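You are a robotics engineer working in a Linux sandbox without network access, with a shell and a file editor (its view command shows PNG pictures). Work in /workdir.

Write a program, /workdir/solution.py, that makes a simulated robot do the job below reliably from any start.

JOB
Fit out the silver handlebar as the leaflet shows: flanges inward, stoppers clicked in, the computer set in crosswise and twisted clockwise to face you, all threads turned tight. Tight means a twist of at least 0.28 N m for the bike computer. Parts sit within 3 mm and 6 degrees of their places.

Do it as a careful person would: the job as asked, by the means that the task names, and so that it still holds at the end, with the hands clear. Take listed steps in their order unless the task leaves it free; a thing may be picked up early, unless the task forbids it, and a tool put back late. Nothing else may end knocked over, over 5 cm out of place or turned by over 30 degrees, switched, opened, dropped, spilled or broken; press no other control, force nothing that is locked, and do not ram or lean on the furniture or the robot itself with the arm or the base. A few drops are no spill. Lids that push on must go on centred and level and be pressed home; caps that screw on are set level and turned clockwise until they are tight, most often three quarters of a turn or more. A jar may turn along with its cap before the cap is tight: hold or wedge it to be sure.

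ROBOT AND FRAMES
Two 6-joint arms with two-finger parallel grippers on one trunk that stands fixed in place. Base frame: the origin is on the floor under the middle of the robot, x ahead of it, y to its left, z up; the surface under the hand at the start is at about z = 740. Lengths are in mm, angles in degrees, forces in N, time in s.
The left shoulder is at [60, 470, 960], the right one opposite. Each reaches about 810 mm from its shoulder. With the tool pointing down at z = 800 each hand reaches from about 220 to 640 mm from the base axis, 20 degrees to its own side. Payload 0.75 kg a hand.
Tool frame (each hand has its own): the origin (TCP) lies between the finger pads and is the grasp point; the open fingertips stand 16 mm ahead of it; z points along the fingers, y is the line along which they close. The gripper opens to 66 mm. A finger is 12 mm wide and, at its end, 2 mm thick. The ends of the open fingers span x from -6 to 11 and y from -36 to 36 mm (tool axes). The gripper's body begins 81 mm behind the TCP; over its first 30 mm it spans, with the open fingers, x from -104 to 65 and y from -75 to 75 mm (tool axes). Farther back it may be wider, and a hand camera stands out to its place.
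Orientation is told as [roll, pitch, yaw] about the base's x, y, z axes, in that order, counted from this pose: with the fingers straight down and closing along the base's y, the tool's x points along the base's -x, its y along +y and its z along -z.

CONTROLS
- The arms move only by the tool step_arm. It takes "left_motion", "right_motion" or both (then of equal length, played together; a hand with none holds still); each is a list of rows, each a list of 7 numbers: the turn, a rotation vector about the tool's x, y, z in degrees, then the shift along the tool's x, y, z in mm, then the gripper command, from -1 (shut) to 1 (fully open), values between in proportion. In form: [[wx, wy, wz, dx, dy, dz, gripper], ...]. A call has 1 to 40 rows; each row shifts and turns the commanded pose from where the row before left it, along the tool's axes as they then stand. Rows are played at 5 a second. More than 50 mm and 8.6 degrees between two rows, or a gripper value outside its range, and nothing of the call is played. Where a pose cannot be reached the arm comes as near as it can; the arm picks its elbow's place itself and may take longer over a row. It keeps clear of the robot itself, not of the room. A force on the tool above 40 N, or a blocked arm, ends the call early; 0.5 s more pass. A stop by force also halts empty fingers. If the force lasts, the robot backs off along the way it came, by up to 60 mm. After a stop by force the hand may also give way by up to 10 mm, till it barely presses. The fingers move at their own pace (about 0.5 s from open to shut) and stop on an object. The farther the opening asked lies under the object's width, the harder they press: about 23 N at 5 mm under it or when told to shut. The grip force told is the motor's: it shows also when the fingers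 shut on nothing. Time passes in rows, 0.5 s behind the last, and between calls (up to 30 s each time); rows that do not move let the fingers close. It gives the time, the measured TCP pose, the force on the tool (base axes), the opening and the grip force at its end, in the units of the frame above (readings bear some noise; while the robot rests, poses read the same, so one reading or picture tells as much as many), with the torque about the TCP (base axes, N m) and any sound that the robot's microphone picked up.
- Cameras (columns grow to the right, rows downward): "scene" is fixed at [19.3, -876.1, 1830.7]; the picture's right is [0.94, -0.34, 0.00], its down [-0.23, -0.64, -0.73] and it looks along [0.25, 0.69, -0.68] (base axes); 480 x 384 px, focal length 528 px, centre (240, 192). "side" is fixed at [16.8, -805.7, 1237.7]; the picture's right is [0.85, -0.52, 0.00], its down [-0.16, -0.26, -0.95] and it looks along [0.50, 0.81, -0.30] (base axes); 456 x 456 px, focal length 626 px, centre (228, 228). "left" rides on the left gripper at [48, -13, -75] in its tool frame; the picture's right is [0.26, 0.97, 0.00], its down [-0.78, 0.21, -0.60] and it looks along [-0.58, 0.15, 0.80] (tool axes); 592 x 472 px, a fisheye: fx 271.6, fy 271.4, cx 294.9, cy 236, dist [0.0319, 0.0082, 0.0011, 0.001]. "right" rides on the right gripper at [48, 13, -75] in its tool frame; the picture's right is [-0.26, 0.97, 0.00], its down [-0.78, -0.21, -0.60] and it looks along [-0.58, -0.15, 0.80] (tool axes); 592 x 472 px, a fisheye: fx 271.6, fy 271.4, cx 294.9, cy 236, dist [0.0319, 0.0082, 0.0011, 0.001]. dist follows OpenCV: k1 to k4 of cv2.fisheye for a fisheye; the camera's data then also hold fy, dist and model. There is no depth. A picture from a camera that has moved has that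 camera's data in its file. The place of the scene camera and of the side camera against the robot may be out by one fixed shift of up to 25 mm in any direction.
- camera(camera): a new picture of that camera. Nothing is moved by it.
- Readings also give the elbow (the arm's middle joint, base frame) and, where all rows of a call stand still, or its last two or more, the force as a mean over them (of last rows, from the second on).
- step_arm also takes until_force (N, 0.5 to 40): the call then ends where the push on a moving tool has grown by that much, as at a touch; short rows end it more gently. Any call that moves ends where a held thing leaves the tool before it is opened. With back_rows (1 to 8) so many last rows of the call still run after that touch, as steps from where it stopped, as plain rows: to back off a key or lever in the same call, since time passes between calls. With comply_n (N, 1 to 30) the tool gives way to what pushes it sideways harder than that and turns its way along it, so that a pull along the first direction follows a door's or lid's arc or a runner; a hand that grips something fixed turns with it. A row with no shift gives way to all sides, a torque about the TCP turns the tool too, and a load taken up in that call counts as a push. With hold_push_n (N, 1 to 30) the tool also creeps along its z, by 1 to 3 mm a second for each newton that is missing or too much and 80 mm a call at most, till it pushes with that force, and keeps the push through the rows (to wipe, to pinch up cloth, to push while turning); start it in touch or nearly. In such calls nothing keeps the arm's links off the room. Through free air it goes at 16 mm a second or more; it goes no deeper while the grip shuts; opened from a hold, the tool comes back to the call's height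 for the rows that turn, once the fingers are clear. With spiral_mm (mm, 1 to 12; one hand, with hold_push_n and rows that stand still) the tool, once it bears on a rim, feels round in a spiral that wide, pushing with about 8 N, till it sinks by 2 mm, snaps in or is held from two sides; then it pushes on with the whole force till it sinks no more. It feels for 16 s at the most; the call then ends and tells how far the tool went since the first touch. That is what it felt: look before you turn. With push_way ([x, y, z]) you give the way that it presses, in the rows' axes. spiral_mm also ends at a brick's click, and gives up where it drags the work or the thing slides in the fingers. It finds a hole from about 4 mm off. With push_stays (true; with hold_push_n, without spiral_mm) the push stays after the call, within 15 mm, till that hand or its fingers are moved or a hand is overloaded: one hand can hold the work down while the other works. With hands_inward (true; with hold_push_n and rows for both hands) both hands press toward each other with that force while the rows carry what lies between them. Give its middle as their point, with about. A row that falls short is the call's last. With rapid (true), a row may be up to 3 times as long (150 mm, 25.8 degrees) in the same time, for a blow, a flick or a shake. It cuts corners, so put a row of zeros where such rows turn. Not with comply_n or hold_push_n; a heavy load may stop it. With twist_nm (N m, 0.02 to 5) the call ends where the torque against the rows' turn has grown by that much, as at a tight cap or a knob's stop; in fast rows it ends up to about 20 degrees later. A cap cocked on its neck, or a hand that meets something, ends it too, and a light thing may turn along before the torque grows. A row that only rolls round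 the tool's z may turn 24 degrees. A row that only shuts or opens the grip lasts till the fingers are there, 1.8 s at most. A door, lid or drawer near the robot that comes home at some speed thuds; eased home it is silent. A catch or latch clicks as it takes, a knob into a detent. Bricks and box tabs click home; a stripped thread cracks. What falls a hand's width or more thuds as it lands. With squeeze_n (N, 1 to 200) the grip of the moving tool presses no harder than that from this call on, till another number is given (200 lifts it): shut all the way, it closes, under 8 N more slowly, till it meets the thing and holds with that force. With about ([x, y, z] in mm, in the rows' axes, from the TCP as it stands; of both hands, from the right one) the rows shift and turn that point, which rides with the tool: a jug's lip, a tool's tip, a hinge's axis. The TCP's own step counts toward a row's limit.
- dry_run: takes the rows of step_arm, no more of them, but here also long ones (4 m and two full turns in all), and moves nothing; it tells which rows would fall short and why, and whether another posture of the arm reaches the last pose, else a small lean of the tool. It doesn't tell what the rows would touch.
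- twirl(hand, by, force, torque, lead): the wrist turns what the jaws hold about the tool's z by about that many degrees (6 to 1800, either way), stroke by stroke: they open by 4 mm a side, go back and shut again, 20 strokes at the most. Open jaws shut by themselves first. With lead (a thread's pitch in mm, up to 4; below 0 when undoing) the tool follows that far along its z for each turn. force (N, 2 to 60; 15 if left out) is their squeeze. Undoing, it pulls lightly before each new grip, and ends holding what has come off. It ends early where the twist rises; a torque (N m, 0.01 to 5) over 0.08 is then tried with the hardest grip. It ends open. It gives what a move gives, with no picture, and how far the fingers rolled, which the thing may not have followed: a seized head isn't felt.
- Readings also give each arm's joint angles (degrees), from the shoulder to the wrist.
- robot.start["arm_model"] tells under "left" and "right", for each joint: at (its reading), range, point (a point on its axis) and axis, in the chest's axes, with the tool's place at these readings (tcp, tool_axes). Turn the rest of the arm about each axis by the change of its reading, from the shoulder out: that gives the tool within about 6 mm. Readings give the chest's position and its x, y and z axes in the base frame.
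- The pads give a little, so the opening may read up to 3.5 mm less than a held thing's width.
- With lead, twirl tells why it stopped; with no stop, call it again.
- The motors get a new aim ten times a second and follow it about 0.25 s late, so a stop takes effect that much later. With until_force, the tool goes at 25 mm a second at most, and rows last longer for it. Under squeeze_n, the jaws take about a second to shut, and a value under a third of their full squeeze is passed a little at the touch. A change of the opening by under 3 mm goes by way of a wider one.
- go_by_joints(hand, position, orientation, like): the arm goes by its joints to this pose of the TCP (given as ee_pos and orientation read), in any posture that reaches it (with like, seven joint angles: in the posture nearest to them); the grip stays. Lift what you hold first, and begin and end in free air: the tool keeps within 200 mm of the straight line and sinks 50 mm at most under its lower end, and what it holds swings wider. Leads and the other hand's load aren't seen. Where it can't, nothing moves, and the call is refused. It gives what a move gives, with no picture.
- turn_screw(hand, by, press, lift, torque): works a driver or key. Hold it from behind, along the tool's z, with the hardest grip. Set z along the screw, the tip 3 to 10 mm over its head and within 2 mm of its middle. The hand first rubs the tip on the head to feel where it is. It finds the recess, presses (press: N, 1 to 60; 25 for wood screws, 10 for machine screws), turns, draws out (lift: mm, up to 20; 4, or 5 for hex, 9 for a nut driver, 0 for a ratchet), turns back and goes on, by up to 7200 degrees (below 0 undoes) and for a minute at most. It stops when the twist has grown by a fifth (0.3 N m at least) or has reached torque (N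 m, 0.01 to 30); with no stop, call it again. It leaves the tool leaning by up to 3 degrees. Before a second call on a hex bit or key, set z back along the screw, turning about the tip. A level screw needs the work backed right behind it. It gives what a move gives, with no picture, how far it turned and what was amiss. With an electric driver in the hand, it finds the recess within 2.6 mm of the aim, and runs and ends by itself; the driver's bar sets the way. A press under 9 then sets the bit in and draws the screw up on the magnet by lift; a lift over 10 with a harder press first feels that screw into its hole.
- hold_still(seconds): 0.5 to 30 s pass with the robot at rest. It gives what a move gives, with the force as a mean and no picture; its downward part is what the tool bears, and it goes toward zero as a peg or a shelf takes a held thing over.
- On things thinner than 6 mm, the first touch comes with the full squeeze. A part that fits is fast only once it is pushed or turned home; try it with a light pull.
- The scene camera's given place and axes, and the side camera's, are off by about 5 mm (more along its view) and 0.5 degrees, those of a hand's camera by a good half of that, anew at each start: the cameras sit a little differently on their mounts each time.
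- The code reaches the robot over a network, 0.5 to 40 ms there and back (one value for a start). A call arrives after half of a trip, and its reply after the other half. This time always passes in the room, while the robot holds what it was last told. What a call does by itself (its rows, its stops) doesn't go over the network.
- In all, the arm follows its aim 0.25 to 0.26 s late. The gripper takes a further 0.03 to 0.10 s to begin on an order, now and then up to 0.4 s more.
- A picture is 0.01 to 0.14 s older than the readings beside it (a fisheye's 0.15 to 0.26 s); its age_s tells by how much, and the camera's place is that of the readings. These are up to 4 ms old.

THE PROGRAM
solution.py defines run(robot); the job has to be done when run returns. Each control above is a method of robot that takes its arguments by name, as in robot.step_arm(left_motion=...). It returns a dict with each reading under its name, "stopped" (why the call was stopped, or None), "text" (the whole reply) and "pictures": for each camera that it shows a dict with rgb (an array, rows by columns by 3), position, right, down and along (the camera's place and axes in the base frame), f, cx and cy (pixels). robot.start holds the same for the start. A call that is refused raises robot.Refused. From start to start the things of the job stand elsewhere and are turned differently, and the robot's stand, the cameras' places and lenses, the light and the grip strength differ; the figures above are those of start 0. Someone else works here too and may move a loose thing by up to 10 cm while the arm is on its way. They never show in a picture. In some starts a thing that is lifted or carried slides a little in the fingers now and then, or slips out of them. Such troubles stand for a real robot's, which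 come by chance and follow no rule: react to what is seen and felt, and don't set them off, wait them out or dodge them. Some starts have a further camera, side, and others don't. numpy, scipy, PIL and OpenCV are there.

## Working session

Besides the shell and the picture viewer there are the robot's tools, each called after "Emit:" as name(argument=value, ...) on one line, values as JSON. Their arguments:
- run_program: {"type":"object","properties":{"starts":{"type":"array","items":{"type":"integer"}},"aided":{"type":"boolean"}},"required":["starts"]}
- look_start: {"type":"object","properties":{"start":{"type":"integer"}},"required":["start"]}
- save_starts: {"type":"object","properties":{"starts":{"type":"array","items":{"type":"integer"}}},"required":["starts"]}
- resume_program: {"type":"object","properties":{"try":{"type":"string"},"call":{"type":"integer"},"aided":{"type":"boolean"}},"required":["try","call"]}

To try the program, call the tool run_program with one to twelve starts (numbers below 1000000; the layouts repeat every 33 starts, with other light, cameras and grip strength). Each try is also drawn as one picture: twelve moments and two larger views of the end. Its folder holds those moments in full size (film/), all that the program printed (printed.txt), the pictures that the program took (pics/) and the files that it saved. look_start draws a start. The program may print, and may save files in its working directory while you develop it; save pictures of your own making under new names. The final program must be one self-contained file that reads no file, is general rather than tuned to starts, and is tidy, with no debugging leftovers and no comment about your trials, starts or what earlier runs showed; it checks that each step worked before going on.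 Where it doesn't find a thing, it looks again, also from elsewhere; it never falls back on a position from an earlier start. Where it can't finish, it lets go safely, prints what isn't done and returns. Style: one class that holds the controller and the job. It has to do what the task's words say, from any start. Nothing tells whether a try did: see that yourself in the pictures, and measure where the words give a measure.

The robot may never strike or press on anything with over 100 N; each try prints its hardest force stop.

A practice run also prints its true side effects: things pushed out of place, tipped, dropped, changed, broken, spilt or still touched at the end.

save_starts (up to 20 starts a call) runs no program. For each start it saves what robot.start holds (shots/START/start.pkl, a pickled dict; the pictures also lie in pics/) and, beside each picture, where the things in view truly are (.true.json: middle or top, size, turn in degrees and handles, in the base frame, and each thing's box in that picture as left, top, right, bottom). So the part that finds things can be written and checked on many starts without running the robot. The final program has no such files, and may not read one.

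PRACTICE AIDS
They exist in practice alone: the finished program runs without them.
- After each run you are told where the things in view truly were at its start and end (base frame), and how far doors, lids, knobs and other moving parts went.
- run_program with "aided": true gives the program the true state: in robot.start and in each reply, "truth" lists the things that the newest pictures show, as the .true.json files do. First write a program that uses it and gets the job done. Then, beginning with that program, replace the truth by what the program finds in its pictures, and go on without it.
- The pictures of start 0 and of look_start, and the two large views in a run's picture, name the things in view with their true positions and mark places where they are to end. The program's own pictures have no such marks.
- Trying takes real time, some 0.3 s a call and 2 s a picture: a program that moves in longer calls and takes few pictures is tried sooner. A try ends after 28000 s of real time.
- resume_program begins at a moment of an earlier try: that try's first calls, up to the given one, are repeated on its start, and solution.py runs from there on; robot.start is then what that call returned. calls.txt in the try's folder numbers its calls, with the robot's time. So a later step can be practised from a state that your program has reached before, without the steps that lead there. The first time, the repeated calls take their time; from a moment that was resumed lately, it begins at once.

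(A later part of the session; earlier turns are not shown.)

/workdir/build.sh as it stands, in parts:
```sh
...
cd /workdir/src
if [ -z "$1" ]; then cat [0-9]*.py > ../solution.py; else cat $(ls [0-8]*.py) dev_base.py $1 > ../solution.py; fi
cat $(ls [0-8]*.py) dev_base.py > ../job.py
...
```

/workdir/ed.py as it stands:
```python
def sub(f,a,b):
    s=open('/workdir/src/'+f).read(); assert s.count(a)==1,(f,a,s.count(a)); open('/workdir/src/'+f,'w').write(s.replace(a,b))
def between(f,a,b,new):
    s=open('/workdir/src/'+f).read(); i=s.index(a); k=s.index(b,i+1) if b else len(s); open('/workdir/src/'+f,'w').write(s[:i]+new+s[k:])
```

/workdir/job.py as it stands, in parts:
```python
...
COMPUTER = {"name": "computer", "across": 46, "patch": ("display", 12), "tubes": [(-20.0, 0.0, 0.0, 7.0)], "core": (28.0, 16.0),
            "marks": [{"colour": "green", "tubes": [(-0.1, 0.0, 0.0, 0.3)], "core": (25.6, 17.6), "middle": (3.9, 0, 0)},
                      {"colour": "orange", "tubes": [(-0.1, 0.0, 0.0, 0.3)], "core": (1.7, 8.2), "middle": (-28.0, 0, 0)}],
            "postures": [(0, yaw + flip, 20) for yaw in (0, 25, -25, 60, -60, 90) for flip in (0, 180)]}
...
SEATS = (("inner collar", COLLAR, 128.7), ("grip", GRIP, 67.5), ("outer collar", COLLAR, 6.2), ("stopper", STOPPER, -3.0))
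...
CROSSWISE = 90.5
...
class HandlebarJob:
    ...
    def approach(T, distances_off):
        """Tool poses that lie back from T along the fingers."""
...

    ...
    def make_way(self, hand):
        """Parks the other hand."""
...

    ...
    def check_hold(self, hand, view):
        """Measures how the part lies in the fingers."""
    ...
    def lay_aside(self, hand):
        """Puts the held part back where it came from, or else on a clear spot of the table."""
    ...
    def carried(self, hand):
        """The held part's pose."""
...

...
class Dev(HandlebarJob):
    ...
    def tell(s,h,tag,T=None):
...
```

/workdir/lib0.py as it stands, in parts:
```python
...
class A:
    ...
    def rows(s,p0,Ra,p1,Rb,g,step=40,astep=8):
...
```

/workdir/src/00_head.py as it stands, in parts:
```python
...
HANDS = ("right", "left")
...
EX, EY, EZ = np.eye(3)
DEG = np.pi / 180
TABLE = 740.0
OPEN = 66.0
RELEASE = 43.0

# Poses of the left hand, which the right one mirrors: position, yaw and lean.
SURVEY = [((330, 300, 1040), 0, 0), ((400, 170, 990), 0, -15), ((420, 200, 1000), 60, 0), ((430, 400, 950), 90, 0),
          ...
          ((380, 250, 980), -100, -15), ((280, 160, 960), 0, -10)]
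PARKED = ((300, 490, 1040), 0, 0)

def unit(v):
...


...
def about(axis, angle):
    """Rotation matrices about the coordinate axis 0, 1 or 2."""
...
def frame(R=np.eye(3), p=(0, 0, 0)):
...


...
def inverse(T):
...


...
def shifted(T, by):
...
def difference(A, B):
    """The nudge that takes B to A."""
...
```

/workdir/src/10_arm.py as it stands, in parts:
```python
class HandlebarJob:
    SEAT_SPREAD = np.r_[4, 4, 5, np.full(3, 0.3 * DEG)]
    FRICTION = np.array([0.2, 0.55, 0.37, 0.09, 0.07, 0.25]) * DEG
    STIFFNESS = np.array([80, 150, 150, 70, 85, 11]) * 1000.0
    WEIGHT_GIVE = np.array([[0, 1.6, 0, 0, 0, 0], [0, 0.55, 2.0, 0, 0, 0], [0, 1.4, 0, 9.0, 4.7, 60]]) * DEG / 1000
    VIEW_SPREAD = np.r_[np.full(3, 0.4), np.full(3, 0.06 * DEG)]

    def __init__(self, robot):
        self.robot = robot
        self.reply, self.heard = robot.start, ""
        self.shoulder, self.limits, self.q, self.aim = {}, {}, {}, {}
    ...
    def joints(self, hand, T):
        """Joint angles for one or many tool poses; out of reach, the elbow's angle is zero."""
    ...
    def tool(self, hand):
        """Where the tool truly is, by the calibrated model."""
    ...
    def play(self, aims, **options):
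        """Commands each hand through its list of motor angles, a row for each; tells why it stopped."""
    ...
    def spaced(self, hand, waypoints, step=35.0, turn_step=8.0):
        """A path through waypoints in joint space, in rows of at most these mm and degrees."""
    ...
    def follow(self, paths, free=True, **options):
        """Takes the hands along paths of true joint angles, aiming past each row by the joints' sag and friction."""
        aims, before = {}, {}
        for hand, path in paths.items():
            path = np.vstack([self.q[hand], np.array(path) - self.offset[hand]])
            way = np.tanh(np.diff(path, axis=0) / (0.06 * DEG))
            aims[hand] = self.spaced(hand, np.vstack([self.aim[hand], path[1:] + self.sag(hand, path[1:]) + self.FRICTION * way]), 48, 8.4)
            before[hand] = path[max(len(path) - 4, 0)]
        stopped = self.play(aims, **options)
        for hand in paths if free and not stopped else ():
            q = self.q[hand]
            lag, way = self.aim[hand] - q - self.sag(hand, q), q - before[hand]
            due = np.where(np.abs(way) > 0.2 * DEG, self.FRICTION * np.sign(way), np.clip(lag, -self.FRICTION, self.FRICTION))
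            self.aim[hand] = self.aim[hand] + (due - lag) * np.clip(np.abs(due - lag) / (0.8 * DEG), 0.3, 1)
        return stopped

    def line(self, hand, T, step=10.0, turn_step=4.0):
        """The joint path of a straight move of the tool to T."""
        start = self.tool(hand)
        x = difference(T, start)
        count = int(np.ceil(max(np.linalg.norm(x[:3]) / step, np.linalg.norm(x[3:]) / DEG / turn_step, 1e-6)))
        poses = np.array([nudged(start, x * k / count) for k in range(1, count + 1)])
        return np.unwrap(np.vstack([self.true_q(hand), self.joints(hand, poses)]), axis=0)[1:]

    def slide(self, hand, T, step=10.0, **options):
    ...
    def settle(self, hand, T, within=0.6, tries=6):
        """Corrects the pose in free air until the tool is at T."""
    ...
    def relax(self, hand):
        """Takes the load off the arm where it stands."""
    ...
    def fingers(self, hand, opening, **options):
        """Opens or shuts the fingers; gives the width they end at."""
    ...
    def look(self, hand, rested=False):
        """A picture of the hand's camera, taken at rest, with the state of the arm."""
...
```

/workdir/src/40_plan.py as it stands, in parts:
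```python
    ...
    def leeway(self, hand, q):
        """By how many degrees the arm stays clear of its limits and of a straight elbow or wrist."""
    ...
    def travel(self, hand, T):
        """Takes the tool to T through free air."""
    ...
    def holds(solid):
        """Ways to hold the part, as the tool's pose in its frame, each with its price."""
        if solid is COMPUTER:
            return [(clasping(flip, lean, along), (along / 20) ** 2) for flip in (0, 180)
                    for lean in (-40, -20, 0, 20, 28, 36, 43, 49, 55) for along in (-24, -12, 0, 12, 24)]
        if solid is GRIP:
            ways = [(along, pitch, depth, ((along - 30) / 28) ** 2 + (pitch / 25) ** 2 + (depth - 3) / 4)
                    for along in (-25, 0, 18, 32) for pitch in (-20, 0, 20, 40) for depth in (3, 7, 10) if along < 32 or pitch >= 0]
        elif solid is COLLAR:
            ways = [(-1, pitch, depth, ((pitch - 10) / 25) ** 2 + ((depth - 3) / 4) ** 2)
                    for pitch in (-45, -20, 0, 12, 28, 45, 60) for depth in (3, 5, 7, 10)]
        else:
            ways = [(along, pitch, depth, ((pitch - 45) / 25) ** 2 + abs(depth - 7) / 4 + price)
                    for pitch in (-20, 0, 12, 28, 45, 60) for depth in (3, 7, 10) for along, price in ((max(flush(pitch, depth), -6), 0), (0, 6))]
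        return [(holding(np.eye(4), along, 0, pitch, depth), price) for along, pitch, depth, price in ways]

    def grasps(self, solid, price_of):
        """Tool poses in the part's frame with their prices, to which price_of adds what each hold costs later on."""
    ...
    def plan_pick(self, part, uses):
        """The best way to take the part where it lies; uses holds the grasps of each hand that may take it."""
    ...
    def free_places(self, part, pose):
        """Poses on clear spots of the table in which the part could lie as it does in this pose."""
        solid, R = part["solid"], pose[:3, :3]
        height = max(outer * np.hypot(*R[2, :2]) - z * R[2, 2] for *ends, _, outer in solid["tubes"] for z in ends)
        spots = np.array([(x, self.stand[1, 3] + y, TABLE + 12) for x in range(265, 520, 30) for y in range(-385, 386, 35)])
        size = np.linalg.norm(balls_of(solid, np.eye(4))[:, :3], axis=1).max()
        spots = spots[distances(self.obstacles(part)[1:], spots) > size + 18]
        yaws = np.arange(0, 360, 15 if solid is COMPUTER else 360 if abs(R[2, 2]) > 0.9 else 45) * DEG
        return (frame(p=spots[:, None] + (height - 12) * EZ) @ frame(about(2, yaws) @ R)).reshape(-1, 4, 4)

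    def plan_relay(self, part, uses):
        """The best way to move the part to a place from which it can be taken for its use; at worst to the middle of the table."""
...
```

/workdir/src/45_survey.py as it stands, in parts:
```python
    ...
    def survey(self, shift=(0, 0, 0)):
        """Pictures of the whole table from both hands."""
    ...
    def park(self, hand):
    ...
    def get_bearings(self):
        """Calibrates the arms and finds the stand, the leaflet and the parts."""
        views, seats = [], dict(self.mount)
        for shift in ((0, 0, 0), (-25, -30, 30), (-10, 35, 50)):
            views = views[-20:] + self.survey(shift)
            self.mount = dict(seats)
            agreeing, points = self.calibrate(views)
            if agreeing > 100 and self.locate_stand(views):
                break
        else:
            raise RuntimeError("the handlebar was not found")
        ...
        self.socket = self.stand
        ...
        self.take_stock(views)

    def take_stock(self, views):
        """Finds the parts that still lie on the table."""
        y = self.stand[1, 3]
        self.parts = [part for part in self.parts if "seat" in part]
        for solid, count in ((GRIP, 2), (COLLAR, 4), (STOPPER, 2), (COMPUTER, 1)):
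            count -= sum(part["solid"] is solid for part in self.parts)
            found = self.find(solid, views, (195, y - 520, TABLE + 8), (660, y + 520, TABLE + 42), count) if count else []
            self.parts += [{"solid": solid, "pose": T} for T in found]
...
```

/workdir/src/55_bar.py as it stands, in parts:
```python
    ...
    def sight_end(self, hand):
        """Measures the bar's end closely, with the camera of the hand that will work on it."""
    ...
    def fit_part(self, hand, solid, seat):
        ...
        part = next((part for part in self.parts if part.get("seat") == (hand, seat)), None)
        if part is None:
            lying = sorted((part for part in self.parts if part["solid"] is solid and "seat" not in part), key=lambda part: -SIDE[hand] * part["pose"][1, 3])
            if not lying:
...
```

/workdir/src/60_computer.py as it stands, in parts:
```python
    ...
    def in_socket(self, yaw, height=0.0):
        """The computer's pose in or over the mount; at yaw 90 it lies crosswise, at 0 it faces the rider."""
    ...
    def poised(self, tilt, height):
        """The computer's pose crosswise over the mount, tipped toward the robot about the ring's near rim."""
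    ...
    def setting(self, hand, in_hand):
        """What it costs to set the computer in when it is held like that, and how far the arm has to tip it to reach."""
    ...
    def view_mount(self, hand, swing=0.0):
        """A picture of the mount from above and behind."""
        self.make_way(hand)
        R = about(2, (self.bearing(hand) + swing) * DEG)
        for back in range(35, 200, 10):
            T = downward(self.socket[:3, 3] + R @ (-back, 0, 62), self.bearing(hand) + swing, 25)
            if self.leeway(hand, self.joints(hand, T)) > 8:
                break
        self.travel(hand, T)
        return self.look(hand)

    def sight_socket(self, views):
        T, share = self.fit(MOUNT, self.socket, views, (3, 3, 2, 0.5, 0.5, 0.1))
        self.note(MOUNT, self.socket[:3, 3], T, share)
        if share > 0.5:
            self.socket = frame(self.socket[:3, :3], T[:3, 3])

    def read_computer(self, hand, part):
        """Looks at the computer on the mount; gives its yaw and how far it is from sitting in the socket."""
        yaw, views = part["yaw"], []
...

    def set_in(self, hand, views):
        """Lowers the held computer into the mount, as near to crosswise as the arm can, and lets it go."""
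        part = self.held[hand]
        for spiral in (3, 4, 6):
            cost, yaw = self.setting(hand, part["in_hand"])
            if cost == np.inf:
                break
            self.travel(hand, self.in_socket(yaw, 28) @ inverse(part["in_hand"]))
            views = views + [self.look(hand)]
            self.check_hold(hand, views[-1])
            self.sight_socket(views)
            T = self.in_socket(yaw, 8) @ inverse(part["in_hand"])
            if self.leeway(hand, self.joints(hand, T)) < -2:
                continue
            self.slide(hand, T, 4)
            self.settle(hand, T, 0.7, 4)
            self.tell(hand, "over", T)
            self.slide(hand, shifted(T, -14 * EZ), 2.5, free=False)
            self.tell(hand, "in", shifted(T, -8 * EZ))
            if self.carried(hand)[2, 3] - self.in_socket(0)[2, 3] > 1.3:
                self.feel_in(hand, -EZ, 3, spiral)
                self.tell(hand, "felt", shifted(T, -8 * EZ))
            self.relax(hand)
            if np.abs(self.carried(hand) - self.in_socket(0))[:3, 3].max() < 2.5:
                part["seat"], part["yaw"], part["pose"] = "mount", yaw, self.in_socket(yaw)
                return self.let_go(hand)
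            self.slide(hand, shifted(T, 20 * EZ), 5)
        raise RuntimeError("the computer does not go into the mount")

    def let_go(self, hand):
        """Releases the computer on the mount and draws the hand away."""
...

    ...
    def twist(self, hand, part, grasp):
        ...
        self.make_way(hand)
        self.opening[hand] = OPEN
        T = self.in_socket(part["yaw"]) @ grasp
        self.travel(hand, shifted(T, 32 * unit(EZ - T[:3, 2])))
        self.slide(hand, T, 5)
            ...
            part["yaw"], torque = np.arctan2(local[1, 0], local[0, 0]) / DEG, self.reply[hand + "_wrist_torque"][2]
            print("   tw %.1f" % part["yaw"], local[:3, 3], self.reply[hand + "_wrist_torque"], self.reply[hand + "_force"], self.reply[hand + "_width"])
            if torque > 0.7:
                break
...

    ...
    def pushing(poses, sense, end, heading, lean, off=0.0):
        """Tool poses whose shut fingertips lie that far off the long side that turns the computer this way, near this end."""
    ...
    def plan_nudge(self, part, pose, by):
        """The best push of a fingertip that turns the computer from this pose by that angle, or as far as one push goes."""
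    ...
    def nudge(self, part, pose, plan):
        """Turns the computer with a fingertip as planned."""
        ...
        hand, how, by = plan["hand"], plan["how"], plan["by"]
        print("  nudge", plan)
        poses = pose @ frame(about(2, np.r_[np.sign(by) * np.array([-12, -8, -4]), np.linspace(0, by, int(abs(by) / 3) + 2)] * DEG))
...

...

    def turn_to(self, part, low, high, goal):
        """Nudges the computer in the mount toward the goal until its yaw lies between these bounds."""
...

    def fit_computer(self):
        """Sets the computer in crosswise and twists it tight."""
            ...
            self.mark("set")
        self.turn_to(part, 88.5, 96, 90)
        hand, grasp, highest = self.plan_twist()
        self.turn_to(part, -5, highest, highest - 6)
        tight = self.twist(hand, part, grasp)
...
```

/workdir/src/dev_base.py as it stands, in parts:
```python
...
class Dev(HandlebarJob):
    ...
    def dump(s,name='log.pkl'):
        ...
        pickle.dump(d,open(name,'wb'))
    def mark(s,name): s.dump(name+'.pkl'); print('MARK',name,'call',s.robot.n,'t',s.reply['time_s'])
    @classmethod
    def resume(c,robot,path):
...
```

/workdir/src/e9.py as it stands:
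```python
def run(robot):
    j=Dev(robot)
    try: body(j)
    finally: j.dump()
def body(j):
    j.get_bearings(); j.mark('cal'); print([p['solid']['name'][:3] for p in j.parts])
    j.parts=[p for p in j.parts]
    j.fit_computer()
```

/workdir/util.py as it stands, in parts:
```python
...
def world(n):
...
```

```bash
cd /workdir && cat > /tmp/p.py <<'E'
import sys; sys.path.insert(0,'/workdir')
from ed import *
sub('00_head.py','FRICTION = np.array([0.2, 0.55, 0.37, 0.09, 0.07, 0.25]) * DEG','FRICTION = np.array([0.24, 0.14, 0.19, 0.1, 0.08, 0.25]) * DEG')
between('10_arm.py','        aims, before = {}, {}','    def line(','''        aims, due = {}, {}
        for hand, path in paths.items():
            path = np.array(path) - self.offset[hand]
            rows, due[hand] = [self.aim[hand]], self.q[hand]
            for q, sag in zip(path, self.sag(hand, path)):
                friction = self.FRICTION + np.abs(sag) / 2
                middle = q + friction * np.tanh((q - due[hand]) / (0.05 * DEG))
                due[hand] = np.clip(due[hand], middle - friction, middle + friction)
                rows.append(middle + sag)
            aims[hand] = self.spaced(hand, rows, 48, 8.4)
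        stopped = self.play(aims, **options)
        for hand in paths if free and not stopped else ():
            miss = self.q[hand] - due[hand]
            self.aim[hand] = self.aim[hand] + miss * np.clip(np.abs(miss) / (0.8 * DEG), 0.3, 1)
        return stopped

''')
sub('40_plan.py','(-40, -20, 0, 20, 28, 36, 43, 49, 55)','(-45, -38, -30, -20, 0, 20, 28, 36, 43, 49, 55)')
sub('40_plan.py','''[(x, self.stand[1, 3] + y, TABLE + 12) for x in range(265, 520, 30) for y in range(-385, 386, 35)])''',
 '''[(*(self.stand[:2, 3] + (x, y)), TABLE + 12) for x in range(-300, -80, 30) for y in range(-385, 386, 35)])''')
between('60_computer.py','    def set_in(','    def let_go(','''    def set_in(self, hand, views):
        """Holds the computer crosswise just over the mount and lets it settle into it."""
        part = self.held[hand]
        for _ in range(3):
            cost, tilt = self.setting(hand, part["in_hand"])
            if cost == np.inf:
                break
            self.travel(hand, self.poised(tilt, 25) @ inverse(part["in_hand"]))
            views = views + [self.look(hand)]
            self.check_hold(hand, views[-1])
            self.sight_socket(views)
            for height in (8, 2, 2, 2):
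                goal = self.poised(tilt, height + max(3 - tilt / 4, 0))
                T = goal @ inverse(part["in_hand"])
                if self.leeway(hand, self.joints(hand, T)) < -2:
                    break
                self.slide(hand, T, 4)
                self.settle(hand, T, 0.6 if height < 5 else 1.5)
                self.tell(hand, "over %d" % tilt, T)
                miss = self.check_hold(hand, self.look(hand)) and np.abs(difference(self.carried(hand), goal) * np.repeat([1, 1 / DEG], 3))
                if height < 5 and np.all(miss is not False and miss < (1.3, 1.3, 2, 4, 4, 1.5)):
                    part["seat"], part["yaw"], part["pose"] = "mount", CROSSWISE, self.in_socket(CROSSWISE)
                    return self.let_go(hand)
            self.slide(hand, shifted(self.tool(hand), 20 * EZ), 5)
        raise RuntimeError("the computer cannot be brought over the mount")

''')
between('60_computer.py','        print("  nudge", plan)','        self.opening[hand] = OPEN\n\n    def swivel','''        self.make_way(hand)
        self.opening[hand] = 0
        T = self.pushing(pose, *how, 7)
        self.travel(hand, shifted(T, 25 * unit(EZ - T[:3, 2])))
        self.slide(hand, shifted(T, 6 * unit(EZ - T[:3, 2])), 5)
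        self.settle(hand, T, 1.0, 4)
        rise = 0.0
        for angle in np.linspace(0, by, int(abs(by) / 10) + 2):
            part["pose"] = pose @ frame(about(2, angle * DEG))
            T = self.pushing(part["pose"], *how)
            self.slide(hand, shifted(T, -rise * EZ), 3, free=False)
            rise = np.clip(rise + 0.6 * (self.tool(hand) - T)[2, 3], -4, 6)
        self.tell(hand, "pushed %s %.0f" % (hand, by), T)
        T = shifted(self.tool(hand), (self.pushing(part["pose"], *how, 8) - T)[:3, 3])
        self.slide(hand, T, 4)
        self.slide(hand, shifted(T, 25 * unit(EZ - T[:3, 2])))
''')
sub('60_computer.py','''        self.relax(hand)
        self.let_go(hand)
        return torque''','''        self.let_go(hand)
        return torque''')
sub('60_computer.py','''            print("   tw %.1f" % part["yaw"], local[:3, 3], self.reply[hand + "_wrist_torque"], self.reply[hand + "_force"], self.reply[hand + "_width"])
''','''            print("tw %.1f:%.2f" % (part["yaw"], torque), end=" ")
''')
between('60_computer.py','    def turn_to(','    def fit_computer(','''    def turn_to(self, part, highest):
        """Pushes the computer round clockwise in the mount until its yaw is at most this."""
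        for _ in range(6):
            if part["yaw"] <= highest + 1:
                return
            plan = self.plan_nudge(part, self.in_socket(part["yaw"]), max(highest - 14, -2) - part["yaw"])
            self.nudge(part, self.in_socket(part["yaw"]), plan)
            part["yaw"] += plan["by"]
            self.read_computer(plan["hand"], part)
        raise RuntimeError("the computer does not turn in the mount")

''')
sub('60_computer.py','''        self.turn_to(part, 88.5, 96, 90)
''','')
sub('60_computer.py','self.turn_to(part, -5, highest, highest - 6)','self.turn_to(part, highest)')
E
python3 /tmp/p.py; ./build.sh e9.py; cat > t12.py <<'E'
from util import *
import time
for n in map(int,sys.argv[1:]):
    j=world(n); j.socket=j.stand; j.offset={h:np.zeros(6) for h in HANDS}; t=time.time()
    j.parts=[p for p in j.parts if p['solid'] is COMPUTER]; c=j.parts[0]; c['pose'][2,3]=760
    o=[n,j.stand[:2,3]]
    uses={h:j.grasps(COMPUTER,lambda ih:j.setting(h,ih)[0]) for h in HANDS}
    p=j.plan_pick(c,uses); r=j.plan_relay(c,uses); o+=['best %.0f pick %.0f relay %.0f'%(min(u[1].min() for u in uses.values()),p['cost'],r['cost'])]
    if p['cost']<np.inf: o+=[p['hand'],'tilt',j.setting(p['hand'],inverse(p['grasp']))[1]]
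    print(*o,'%.0fs'%(time.time()-t),flush=True)
E
(python3 t12.py $(seq 0 16) > o1.txt &  python3 t12.py $(seq 17 32) > o2.txt; wait); cat o1.txt o2.txt
```

```text
0 [670.  85.] best 8 pick 18 relay 8 left tilt 32.0 17s
1 [570. -15.] best 1 pick 7 relay 2 left tilt 24.0 18s
2 [ 620. -115.] best 3 pick 3 relay 3 right tilt 18.0 14s
3 [620.  85.] best 2 pick 5 relay 2 left tilt 22.0 18s
4 [620.  35.] best 4 pick inf relay inf 0s
5 [620. -15.] best 6 pick 15 relay 7 left tilt 32.0 4s
6 [570. -15.] best 1 pick 11 relay 1 right tilt 20.0 14s
7 [620.  35.] best 4 pick 17 relay 4 right tilt 32.0 9s
8 [620. -65.] best 3 pick 6 relay 3 right tilt 24.0 28s
9 [620. -65.] best 3 pick 4 relay 3 right tilt 16.0 10s
10 [570. -15.] best 1 pick 5 relay 2 right tilt 18.0 24s
11 [ 670. -115.] best 6 pick 13 relay 6 right tilt 28.0 11s
12 [670. -65.] best 12 pick inf relay 12 6s
13 [ 570. -115.] best 1 pick inf relay inf 0s
14 [620.  35.] best 4 pick inf relay inf 0s
15 [570. -15.] best 2 pick inf relay inf 0s
16 [620. -65.] best 3 pick 21 relay 3 left tilt 36.0 19s
17 [570. -15.] best 1 pick 3 relay 1 right tilt 8.0 20s
18 [670. -65.] best 12 pick 15 relay 12 right tilt 28.0 8s
19 [620. -15.] best 6 pick 7 relay 6 right tilt 18.0 8s
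20 [620. -15.] best 6 pick 11 relay 6 right tilt 26.0 4s
21 [620. -15.] best 6 pick 8 relay 6 left tilt 24.0 10s
22 [ 670. -115.] best 6 pick 11 relay 6 right tilt 28.0 11s
23 [620.  35.] best 4 pick 6 relay 4 left tilt 18.0 13s
24 [ 570. -115.] best 0 pick 3 relay 0 right tilt 16.0 9s
25 [620. -15.] best 6 pick 7 relay 6 right tilt 20.0 15s
26 [620.  35.] best 4 pick 4 relay 4 left tilt 18.0 24s
27 [620. -15.] best 6 pick inf relay 6 14s
28 [570. -15.] best 1 pick 7 relay 2 right tilt 22.0 14s
29 [620.  35.] best 4 pick 5 relay 4 left tilt 18.0 16s
30 [570. -15.] best 1 pick 2 relay 2 right tilt 10.0 19s
31 [ 620. -115.] best 2 pick 3 relay 3 right tilt 14.0 22s
32 [620. -15.] best 6 pick 9 relay 7 left tilt 24.0 12sTraceback (most recent call last):
  File "/tmp/p.py", line 3, in <module>
    sub('00_head.py','FRICTION = np.array([0.2, 0.55, 0.37, 0.09, 0.07, 0.25]) * DEG','FRICTION = np.array([0.24, 0.14, 0.19, 0.1, 0.08, 0.25]) * DEG')
    ~~~^^^^^^^^^^^^^^^^^^^^^^^^^^^^^^^^^^^^^^^^^^^^^^^^^^^^^^^^^^^^^^^^^^^^^^^^^^^^^^^^^^^^^^^^^^^^^^^^^^^^^^^^^^^^^^^^^^^^^^^^^^^^^^^^^^^^^^^^^^^^^^^^
  File "/workdir/ed.py", line 2, in sub
    s=open('/workdir/src/'+f).read(); assert s.count(a)==1,(f,a,s.count(a)); open('/workdir/src/'+f,'w').write(s.replace(a,b))
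                                             ^^^^^^^^^^^^^
AssertionError: ('00_head.py', 'FRICTION = np.array([0.2, 0.55, 0.37, 0.09, 0.07, 0.25]) * DEG', 0)
```

```bash
cd /workdir && sed -i "s/sub('00_head.py','FRICTION/sub('10_arm.py','FRICTION/" /tmp/p.py && python3 /tmp/p.py && cat > src/70_job.py <<'E'

    # ------------------------------------------------------------------ the job

    def free_hands(self):
        """Lets go of what the hands hold, on the bar or the mount where it is, else on the table, and parks them."""
        for hand in HANDS:
            part = self.held[hand]
            if part is not None and "seat" not in part:
                self.lay_aside(hand)
            elif part is not None:
                self.relax(hand)
                part["pose"], self.held[hand] = self.carried(hand), None
                self.fingers(hand, part["solid"]["across"] + 14)
                self.slide(hand, self.approach(self.tool(hand), [40])[0])
        for hand in HANDS:
            self.park(hand)

    def persist(self, step, *arguments):
        """Carries out a step; after a mishap it looks over the table again and tries anew."""
        for attempt in range(ATTEMPTS):
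            try:
                if attempt:
                    self.free_hands()
                    self.take_stock(self.survey(SHIFTS[attempt % len(SHIFTS)]))
                return step(*arguments)
            except (RuntimeError, self.robot.Refused) as trouble:
                print(f"Trouble: {trouble}.")
        raise RuntimeError("a step failed again and again")

    def run(self):
        steps = [(f"the {hand} {name}", self.fit_part, hand, solid, seat) for hand in HANDS for name, solid, seat in SEATS]
        steps.append(("the computer", self.fit_computer))
        try:
            self.get_bearings()
            while steps:
                self.persist(*steps[0][1:])
                print(f"Fitted {steps.pop(0)[0]}.")
                self.mark("step%d" % (9 - len(steps)))
        except (RuntimeError, self.robot.Refused) as trouble:
            print(f"Giving up: {trouble}. Not done: {', '.join(step[0] for step in steps)}.")
        try:
            self.free_hands()
        except (RuntimeError, self.robot.Refused) as trouble:
            print(f"The hands are not parked: {trouble}.")
E
cat > src/90_run.py <<'E'


def run(robot):
    HandlebarJob(robot).run()
E
cat > src/full.py <<'E'
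def run(robot):
    j=Dev(robot)
    try: j.run()
    finally: j.dump()
E
cat > /tmp/p.py <<'E'
import sys; sys.path.insert(0,'/workdir')
from ed import *
sub('00_head.py','PARKED = (','SHIFTS = ((0, 0, 0), (-25, -30, 30), (-10, 35, 50))\nPARKED = (')
sub('00_head.py','RELEASE = 43.0\n','RELEASE = 43.0\nATTEMPTS = 5\n')
sub('45_survey.py','for shift in ((0, 0, 0), (-25, -30, 30), (-10, 35, 50)):','for shift in SHIFTS:')
sub('45_survey.py','''        y = self.stand[1, 3]
''','''        x, y = self.stand[:2, 3]
''')
sub('45_survey.py','(195, y - 520, TABLE + 8), (660, y + 520, TABLE + 42)','(x - 385, y - 540, TABLE + 8), (x + 20, y + 540, TABLE + 42)')
sub('55_bar.py','''        if part is None:
            lying =''','''        self.make_way(hand)
        if seat == SEATS[0][2] and part is None:
            self.sight_end(hand)
        if part is None:
            lying =''')
sub('dev_base.py',"    def mark(s,name): s.dump(name+'.pkl'); print('MARK',name,'call',s.robot.n,'t',s.reply['time_s'])","""    def mark(s,name):
        V=s.views; s.views=[]; s.dump(name+'.pkl'); s.views=V; print('MARK',name,'call',s.robot.n,'t',s.reply['time_s'])""")
E
python3 /tmp/p.py; ./build.sh full.py; (python3 t12.py 0 5 6 7 11 12 > o1.txt &  python3 t12.py 16 18 22 27 13 15 > o2.txt; wait); cat o1.txt o2.txt
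```

```text
0 [670.  85.] best 8 pick 18 relay 8 left tilt 32.0 8s
5 [620. -15.] best 6 pick 15 relay 8 left tilt 32.0 1s
6 [570. -15.] best 1 pick 11 relay 1 right tilt 16.0 16s
7 [620.  35.] best 4 pick 17 relay 4 right tilt 32.0 6s
11 [ 670. -115.] best 6 pick 13 relay 6 right tilt 28.0 4s
12 [670. -65.] best 12 pick inf relay 12 3s
16 [620. -65.] best 3 pick 21 relay 3 left tilt 36.0 18s
18 [670. -65.] best 12 pick 14 relay 12 right tilt 30.0 1s
22 [ 670. -115.] best 6 pick 11 relay 6 right tilt 28.0 5s
27 [620. -15.] best 6 pick inf relay 7 12s
13 [ 570. -115.] best 1 pick inf relay inf 0s
15 [570. -15.] best 2 pick inf relay inf 0s
```

Emit:
run_program(starts=[26,22], aided=true)

```text
start 26: the program ran to its end; ended at 1555 s after 1153 calls; force stops 0; side effects: none; picture: runs/030_start26/film.png
truly, at the start (base frame, mm): lock collar middle [467.0, 419.0, 772.0], turned 178.0 degrees; lock collar middle [464.0, 231.0, 772.0], turned -1.0 degrees; flanged grip middle [465.0, 324.0, 772.0], turned -5.0 degrees; lock collar middle [499.0, -66.0, 772.0], turned 177.0 degrees; lock collar middle [494.0, -254.0, 772.0], turned -1.0 degrees; flanged grip middle [496.0, -161.0, 772.0], turned -6.0 degrees; bar end stopper middle [332.0, 417.0, 753.0], turned -170.0 degrees; bar end stopper middle [332.0, -190.0, 753.0], turned 13.0 degrees; bike computer middle [317.0, 81.0, 750.0], turned -43.0 degrees; right grip rest middle [496.0, -198.0, 756.0], turned -91.0 degrees; left grip rest middle [465.0, 287.0, 756.0], turned -91.0 degrees
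truly, at the end (base frame, mm): lock collar middle [527.0, 266.0, 865.0], turned 6.0 degrees; lock collar middle [514.0, 388.0, 865.0], turned 6.0 degrees; flanged grip middle [521.0, 327.0, 865.0], turned 6.0 degrees; lock collar middle [527.0, -196.0, 865.0], turned -6.0 degrees; lock collar middle [514.0, -318.0, 865.0], turned -6.0 degrees; flanged grip middle [521.0, -257.0, 865.0], turned 174.0 degrees; bar end stopper middle [514.0, 389.0, 865.0], turned 6.0 degrees; bar end stopper middle [514.0, -319.0, 865.0], turned 174.0 degrees; bike computer middle [618.0, 35.0, 887.0], turned -72.0 degrees; finned pad middle [450.0, -511.0, 771.0], turned -90.0 degrees; finned pad middle [450.0, -563.0, 771.0], turned -90.0 degrees; pad board middle [450.0, -535.0, 752.0], turned -90.0 degrees; cassette lockring middle [348.0, 722.0, 765.0], turned -90.0 degrees; left grip rest middle [466.0, 287.0, 756.0], turned -91.0 degrees; eleven tooth sprocket middle [348.0, 807.0, 766.0], turned -90.0 degrees
 [-7.2, 5.0, -0.4] w 0.0
  read 19.3 [-1.27 -0.15 -0.1 ] [ 0.15 -0.01] 1.0 ([618.0, 35.0, 887.0], -70.0, 0)
  pushed left -21 #893 [ 3.15  5.72  0.46  0.01 -0.1   1.01] F [-8.6, 4.8, -0.1] w 0.0
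  read 19.5 [-1.14 -0.11 -0.12] [ 0.17 -0.02] 1.0 ([618.0, 35.0, 887.0], -70.0, 0)
Trouble: the computer does not turn in the mount.
  pushed left -21 #950 [2.87 6.12 0.04 0.29 0.06 0.59] F [-8.3, 6.7, 0.1] w 0.2
  read 19.3 [-1.3  -0.18 -0.21] [ 0.25 -0.02] 1.0 ([618.0, 35.0, 887.0], -71.0, 0)
  pushed left -21 #965 [ 3.57  5.66  0.1  -0.11  0.07  0.32] F [-7.9, 6.3, 0.8] w 0.1
  read 19.1 [-1.42  0.01 -0.29] [ 0.27 -0.02] 1.0 ([618.0, 35.0, 887.0], -71.0, 0)
  pushed left -21 #979 [3.17 5.62 0.33 0.33 0.3  0.65] F [-7.7, 5.6, -0.5] w 0.2
  read 19.2 [-1.06 -0.17  0.03] [0.1  0.04] 1.0 ([618.0, 35.0, 887.0], -71.0, 0)
  pushed left -21 #992 [ 2.68  6.11 -0.28  0.64  0.27  0.36] F [-7.5, 5.6, -0.3] w 0.0
  read 18.2 [-1.37  0.   -0.32] [ 0.36 -0.06] 1.0 ([618.0, 35.0, 887.0], -72.0, 0)
  pushed left -20 #1006 [2.18 5.92 0.53 0.39 0.24 0.52] F [-8.4, 6.4, 0.0] w 0.5
  read 18.3 [-1.2   0.   -0.15] [ 0.2  -0.01] 1.0 ([618.0, 35.0, 887.0], -72.0, 0)
  pushed left -20 #1021 [ 2.87  5.85 -0.3   0.13  0.1   0.26] F [-8.5, 5.5, 0.1] w 0.2
  read 18.2 [-1.19 -0.3  -0.08] [ 0.21 -0.05] 1.0 ([618.0, 35.0, 887.0], -72.0, 0)
Trouble: the computer does not turn in the mount.
  pushed left -20 #1077 [ 3.17  5.94 -0.08  0.23 -0.01  0.29] F [-8.5, 6.1, 0.5] w 0.0
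  read 18.2 [-1.2  -0.3  -0.19] [0.24 0.02] 1.0 ([618.0, 35.0, 887.0], -72.0, 0)
  pushed left -20 #1089 [ 4.37  4.92  0.73  0.32 -0.12  0.23] F [-7.8, 6.5, 0.2] w 0.0
  read 18.3 [-1.01 -0.07 -0.15] [ 0.16 -0.02] 1.0 ([618.0, 35.0, 887.0], -72.0, 0)
  pushed left -20 #1104 [ 3.77  5.34  0.22 -0.1   0.19  0.65] F [-7.6, 5.5, 0.6] w 0.0
  read 18.1 [-1.27 -0.22 -0.19] [0.22 0.04] 1.0 ([618.0, 35.0, 887.0], -72.0, 0)
  pushed left -20 #1118 [ 1.99  6.5  -1.17  0.96  0.36  0.3 ] F [-9.7, 6.5, 0.9] w 0.0
  read 18.1 [-1.35 -0.23 -0.2 ] [ 0.25 -0.01] 1.0 ([618.0, 35.0, 887.0], -72.0, 0)
  pushed left -20 #1133 [1.97 6.25 0.31 0.08 0.15 0.48] F [-7.3, 5.5, 0.3] w 0.1
  read 18.1 [-1.29  0.06 -0.24] [ 0.29 -0.03] 1.0 ([618.0, 35.0, 887.0], -72.0, 0)
  pushed left -20 #1147 [ 2.57  5.94  0.52  0.22 -0.01  0.39] F [-8.0, 6.0, 0.4] w 0.0
  read 18.1 [-1.23 -0.21 -0.12] [0.2  0.04] 1.0 ([618.0, 35.0, 887.0], -72.0, 0)
Trouble: the computer does not turn in the mount.
Giving up: a step failed again and again. Not done: the computer.

start 22: the program ran to its end; ended at 278 s after 171 calls; force stops 0; side effects: hb inner right is still touched; hb grip right is still touched; picture: runs/030_start22/film.png
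truly, at the start (base frame, mm): lock collar middle [441.0, 285.0, 772.0], turned -154.0 degrees; lock collar middle [526.0, 117.0, 772.0], turned 27.0 degrees; flanged grip middle [484.0, 201.0, 772.0], turned 22.0 degrees; lock collar middle [437.0, -203.0, 772.0], turned -174.0 degrees; lock collar middle [461.0, -389.0, 772.0], turned 7.0 degrees; flanged grip middle [449.0, -296.0, 772.0], turned 3.0 degrees; bar end stopper middle [348.0, 110.0, 753.0], turned -38.0 degrees; bar end stopper middle [403.0, -531.0, 753.0], turned -138.0 degrees; bike computer middle [432.0, -57.0, 750.0], turned -41.0 degrees; left grip rest middle [501.0, 168.0, 756.0], turned -63.0 degrees; right grip rest middle [454.0, -333.0, 756.0], turned -83.0 degrees
truly, at the end (base frame, mm): lock collar middle [441.0, 285.0, 772.0], turned -154.0 degrees; lock collar middle [526.0, 117.0, 772.0], turned 27.0 degrees; flanged grip middle [484.0, 201.0, 772.0], turned 22.0 degrees; lock collar middle [566.0, -475.0, 884.0], turned -100.0 degrees; lock collar middle [577.0, -346.0, 865.0], turned -6.0 degrees; flanged grip middle [571.0, -407.0, 865.0], turned -6.0 degrees; bar end stopper middle [348.0, 110.0, 753.0], turned -38.0 degrees; bar end stopper middle [403.0, -531.0, 753.0], turned -138.0 degrees; bike computer middle [432.0, -57.0, 750.0], turned -41.0 degrees; finned pad middle [500.0, -661.0, 771.0], turned -90.0 degrees; right grip rest middle [453.0, -333.0, 756.0], turned -83.0 degrees; pad board middle [500.0, -685.0, 752.0], turned -90.0 degrees; finned pad middle [500.0, -713.0, 771.0], turned -90.0 degrees; cassette lockring middle [398.0, 572.0, 765.0], turned -90.0 degrees; handlebar leaflet middle [735.0, -208.0, 873.0], turned -82.0 degrees; eleven tooth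 sprocket middle [398.0, 657.0, 766.0], turned -90.0 degrees
7.45  -0.04  -0.67   0.76  -1.22] F [-8.8, -5.9, 3.1] w 29.7
  unjam #111 [ 0.61  8.98  0.23  0.62 -0.14  0.3 ] F [0.3, -8.0, -6.0] w 29.7
  stroke -15.3 #112 [ -1.77 -24.23  -0.7   -0.98   1.11  -1.26] F [-14.3, -8.4, 6.6] w 29.7
  stroke 0.0 #113 [ -3.2  -37.85  -0.41  -1.63   2.16  -2.32] F [-20.3, -12.1, 10.5] w 29.7
  unjam #114 [ 0.94 15.16 -0.07  0.87 -0.27  0.38] F [3.0, -6.6, -7.1] w 29.7
  stroke 0.0 #115 [ -0.71 -13.58   0.02  -0.6    0.61  -0.76] F [-11.8, -6.1, 3.5] w 29.7
  stroke 0.0 #116 [ -1.   -13.07  -0.34  -0.58   0.8   -0.77] F [-12.3, -5.2, 3.1] w 29.6
  unjam #117 [ 0.98 13.09  0.25  0.88 -0.64  0.47] F [3.2, -9.1, -7.6] w 29.7
  press 7 0.2  #118 [-0.07 -0.03  0.12  0.22 -0.29  0.06] F [-2.2, -7.9, -10.2] w 29.7
  gap -0.6 0.8888889
Fitted the right grip.
MARK step2 call 123 t 182.0
  at #130 [ 0.74  0.59 -0.22  0.07 -0.29 -0.25] F [-1.6, -1.0, 1.5] w 46.0
  pre #139 [ 1.28  0.16  0.63  0.11 -0.32 -0.15] F [3.0, -0.7, 0.2] w 29.0
  STOPPED 140 stopped in row 3 (right hand): it sank and bears again, or is held from two sides; the commanded pose is now the measured one
  spiral #140 [ 0.99 13.38 -1.08 -0.89  1.07 -1.39] F [0.4, -0.5, -0.2] w 29.1
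   tip [ 0.46 -3.45  3.31]
  pre #149 [-0.86 -4.1  -0.69 -0.05  0.23 -0.39] F [-0.2, -2.7, -2.6] w 29.1
  STOPPED 150 stopped in row 3 (right hand): it sank and bears again, or is held from two sides; the commanded pose is now the measured one
  spiral #150 [-0.53  4.87  5.53 -0.95  0.87 -1.89] F [-0.8, 0.0, 0.4] w 29.1
   tip [0.64 1.19 0.46]
  pre #159 [-1.81 -0.72 -2.36 -0.03  0.33 -0.29] F [7.2, -0.7, -1.0] w 29.1
  STOPPED 160 stopped in row 3 (right hand): it sank and bears again, or is held from two sides; the commanded pose is now the measured one
  spiral #160 [ 1.04  6.74  7.12 -1.24 -0.36 -2.34] F [1.4, 0.4, 0.8] w 29.1
   tip [-0.63  8.38  4.32]
  pre #167 [-0.18 -0.63 -0.39  0.14  0.03 -0.06] F [4.0, -1.0, -0.9] w 29.1
  spiral #168 [ 2.38 11.72  6.66 -1.11  0.23 -2.54] F [-1.6, -6.7, -0.7] w 26.0
   tip [-1.41  4.96  4.55]
Trouble: the collar does not go on the bar.
Trouble: there is no place for the collar.
Trouble: there is no place for the collar.
Trouble: there is no place for the collar.
Trouble: there is no place for the collar.
Giving up: a step failed again and again. Not done: the right outer collar, the right stopper, the left inner collar, the left grip, the left outer collar, the left stopper, the computer.
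The hands are not parked: there is no place for the collar.
```

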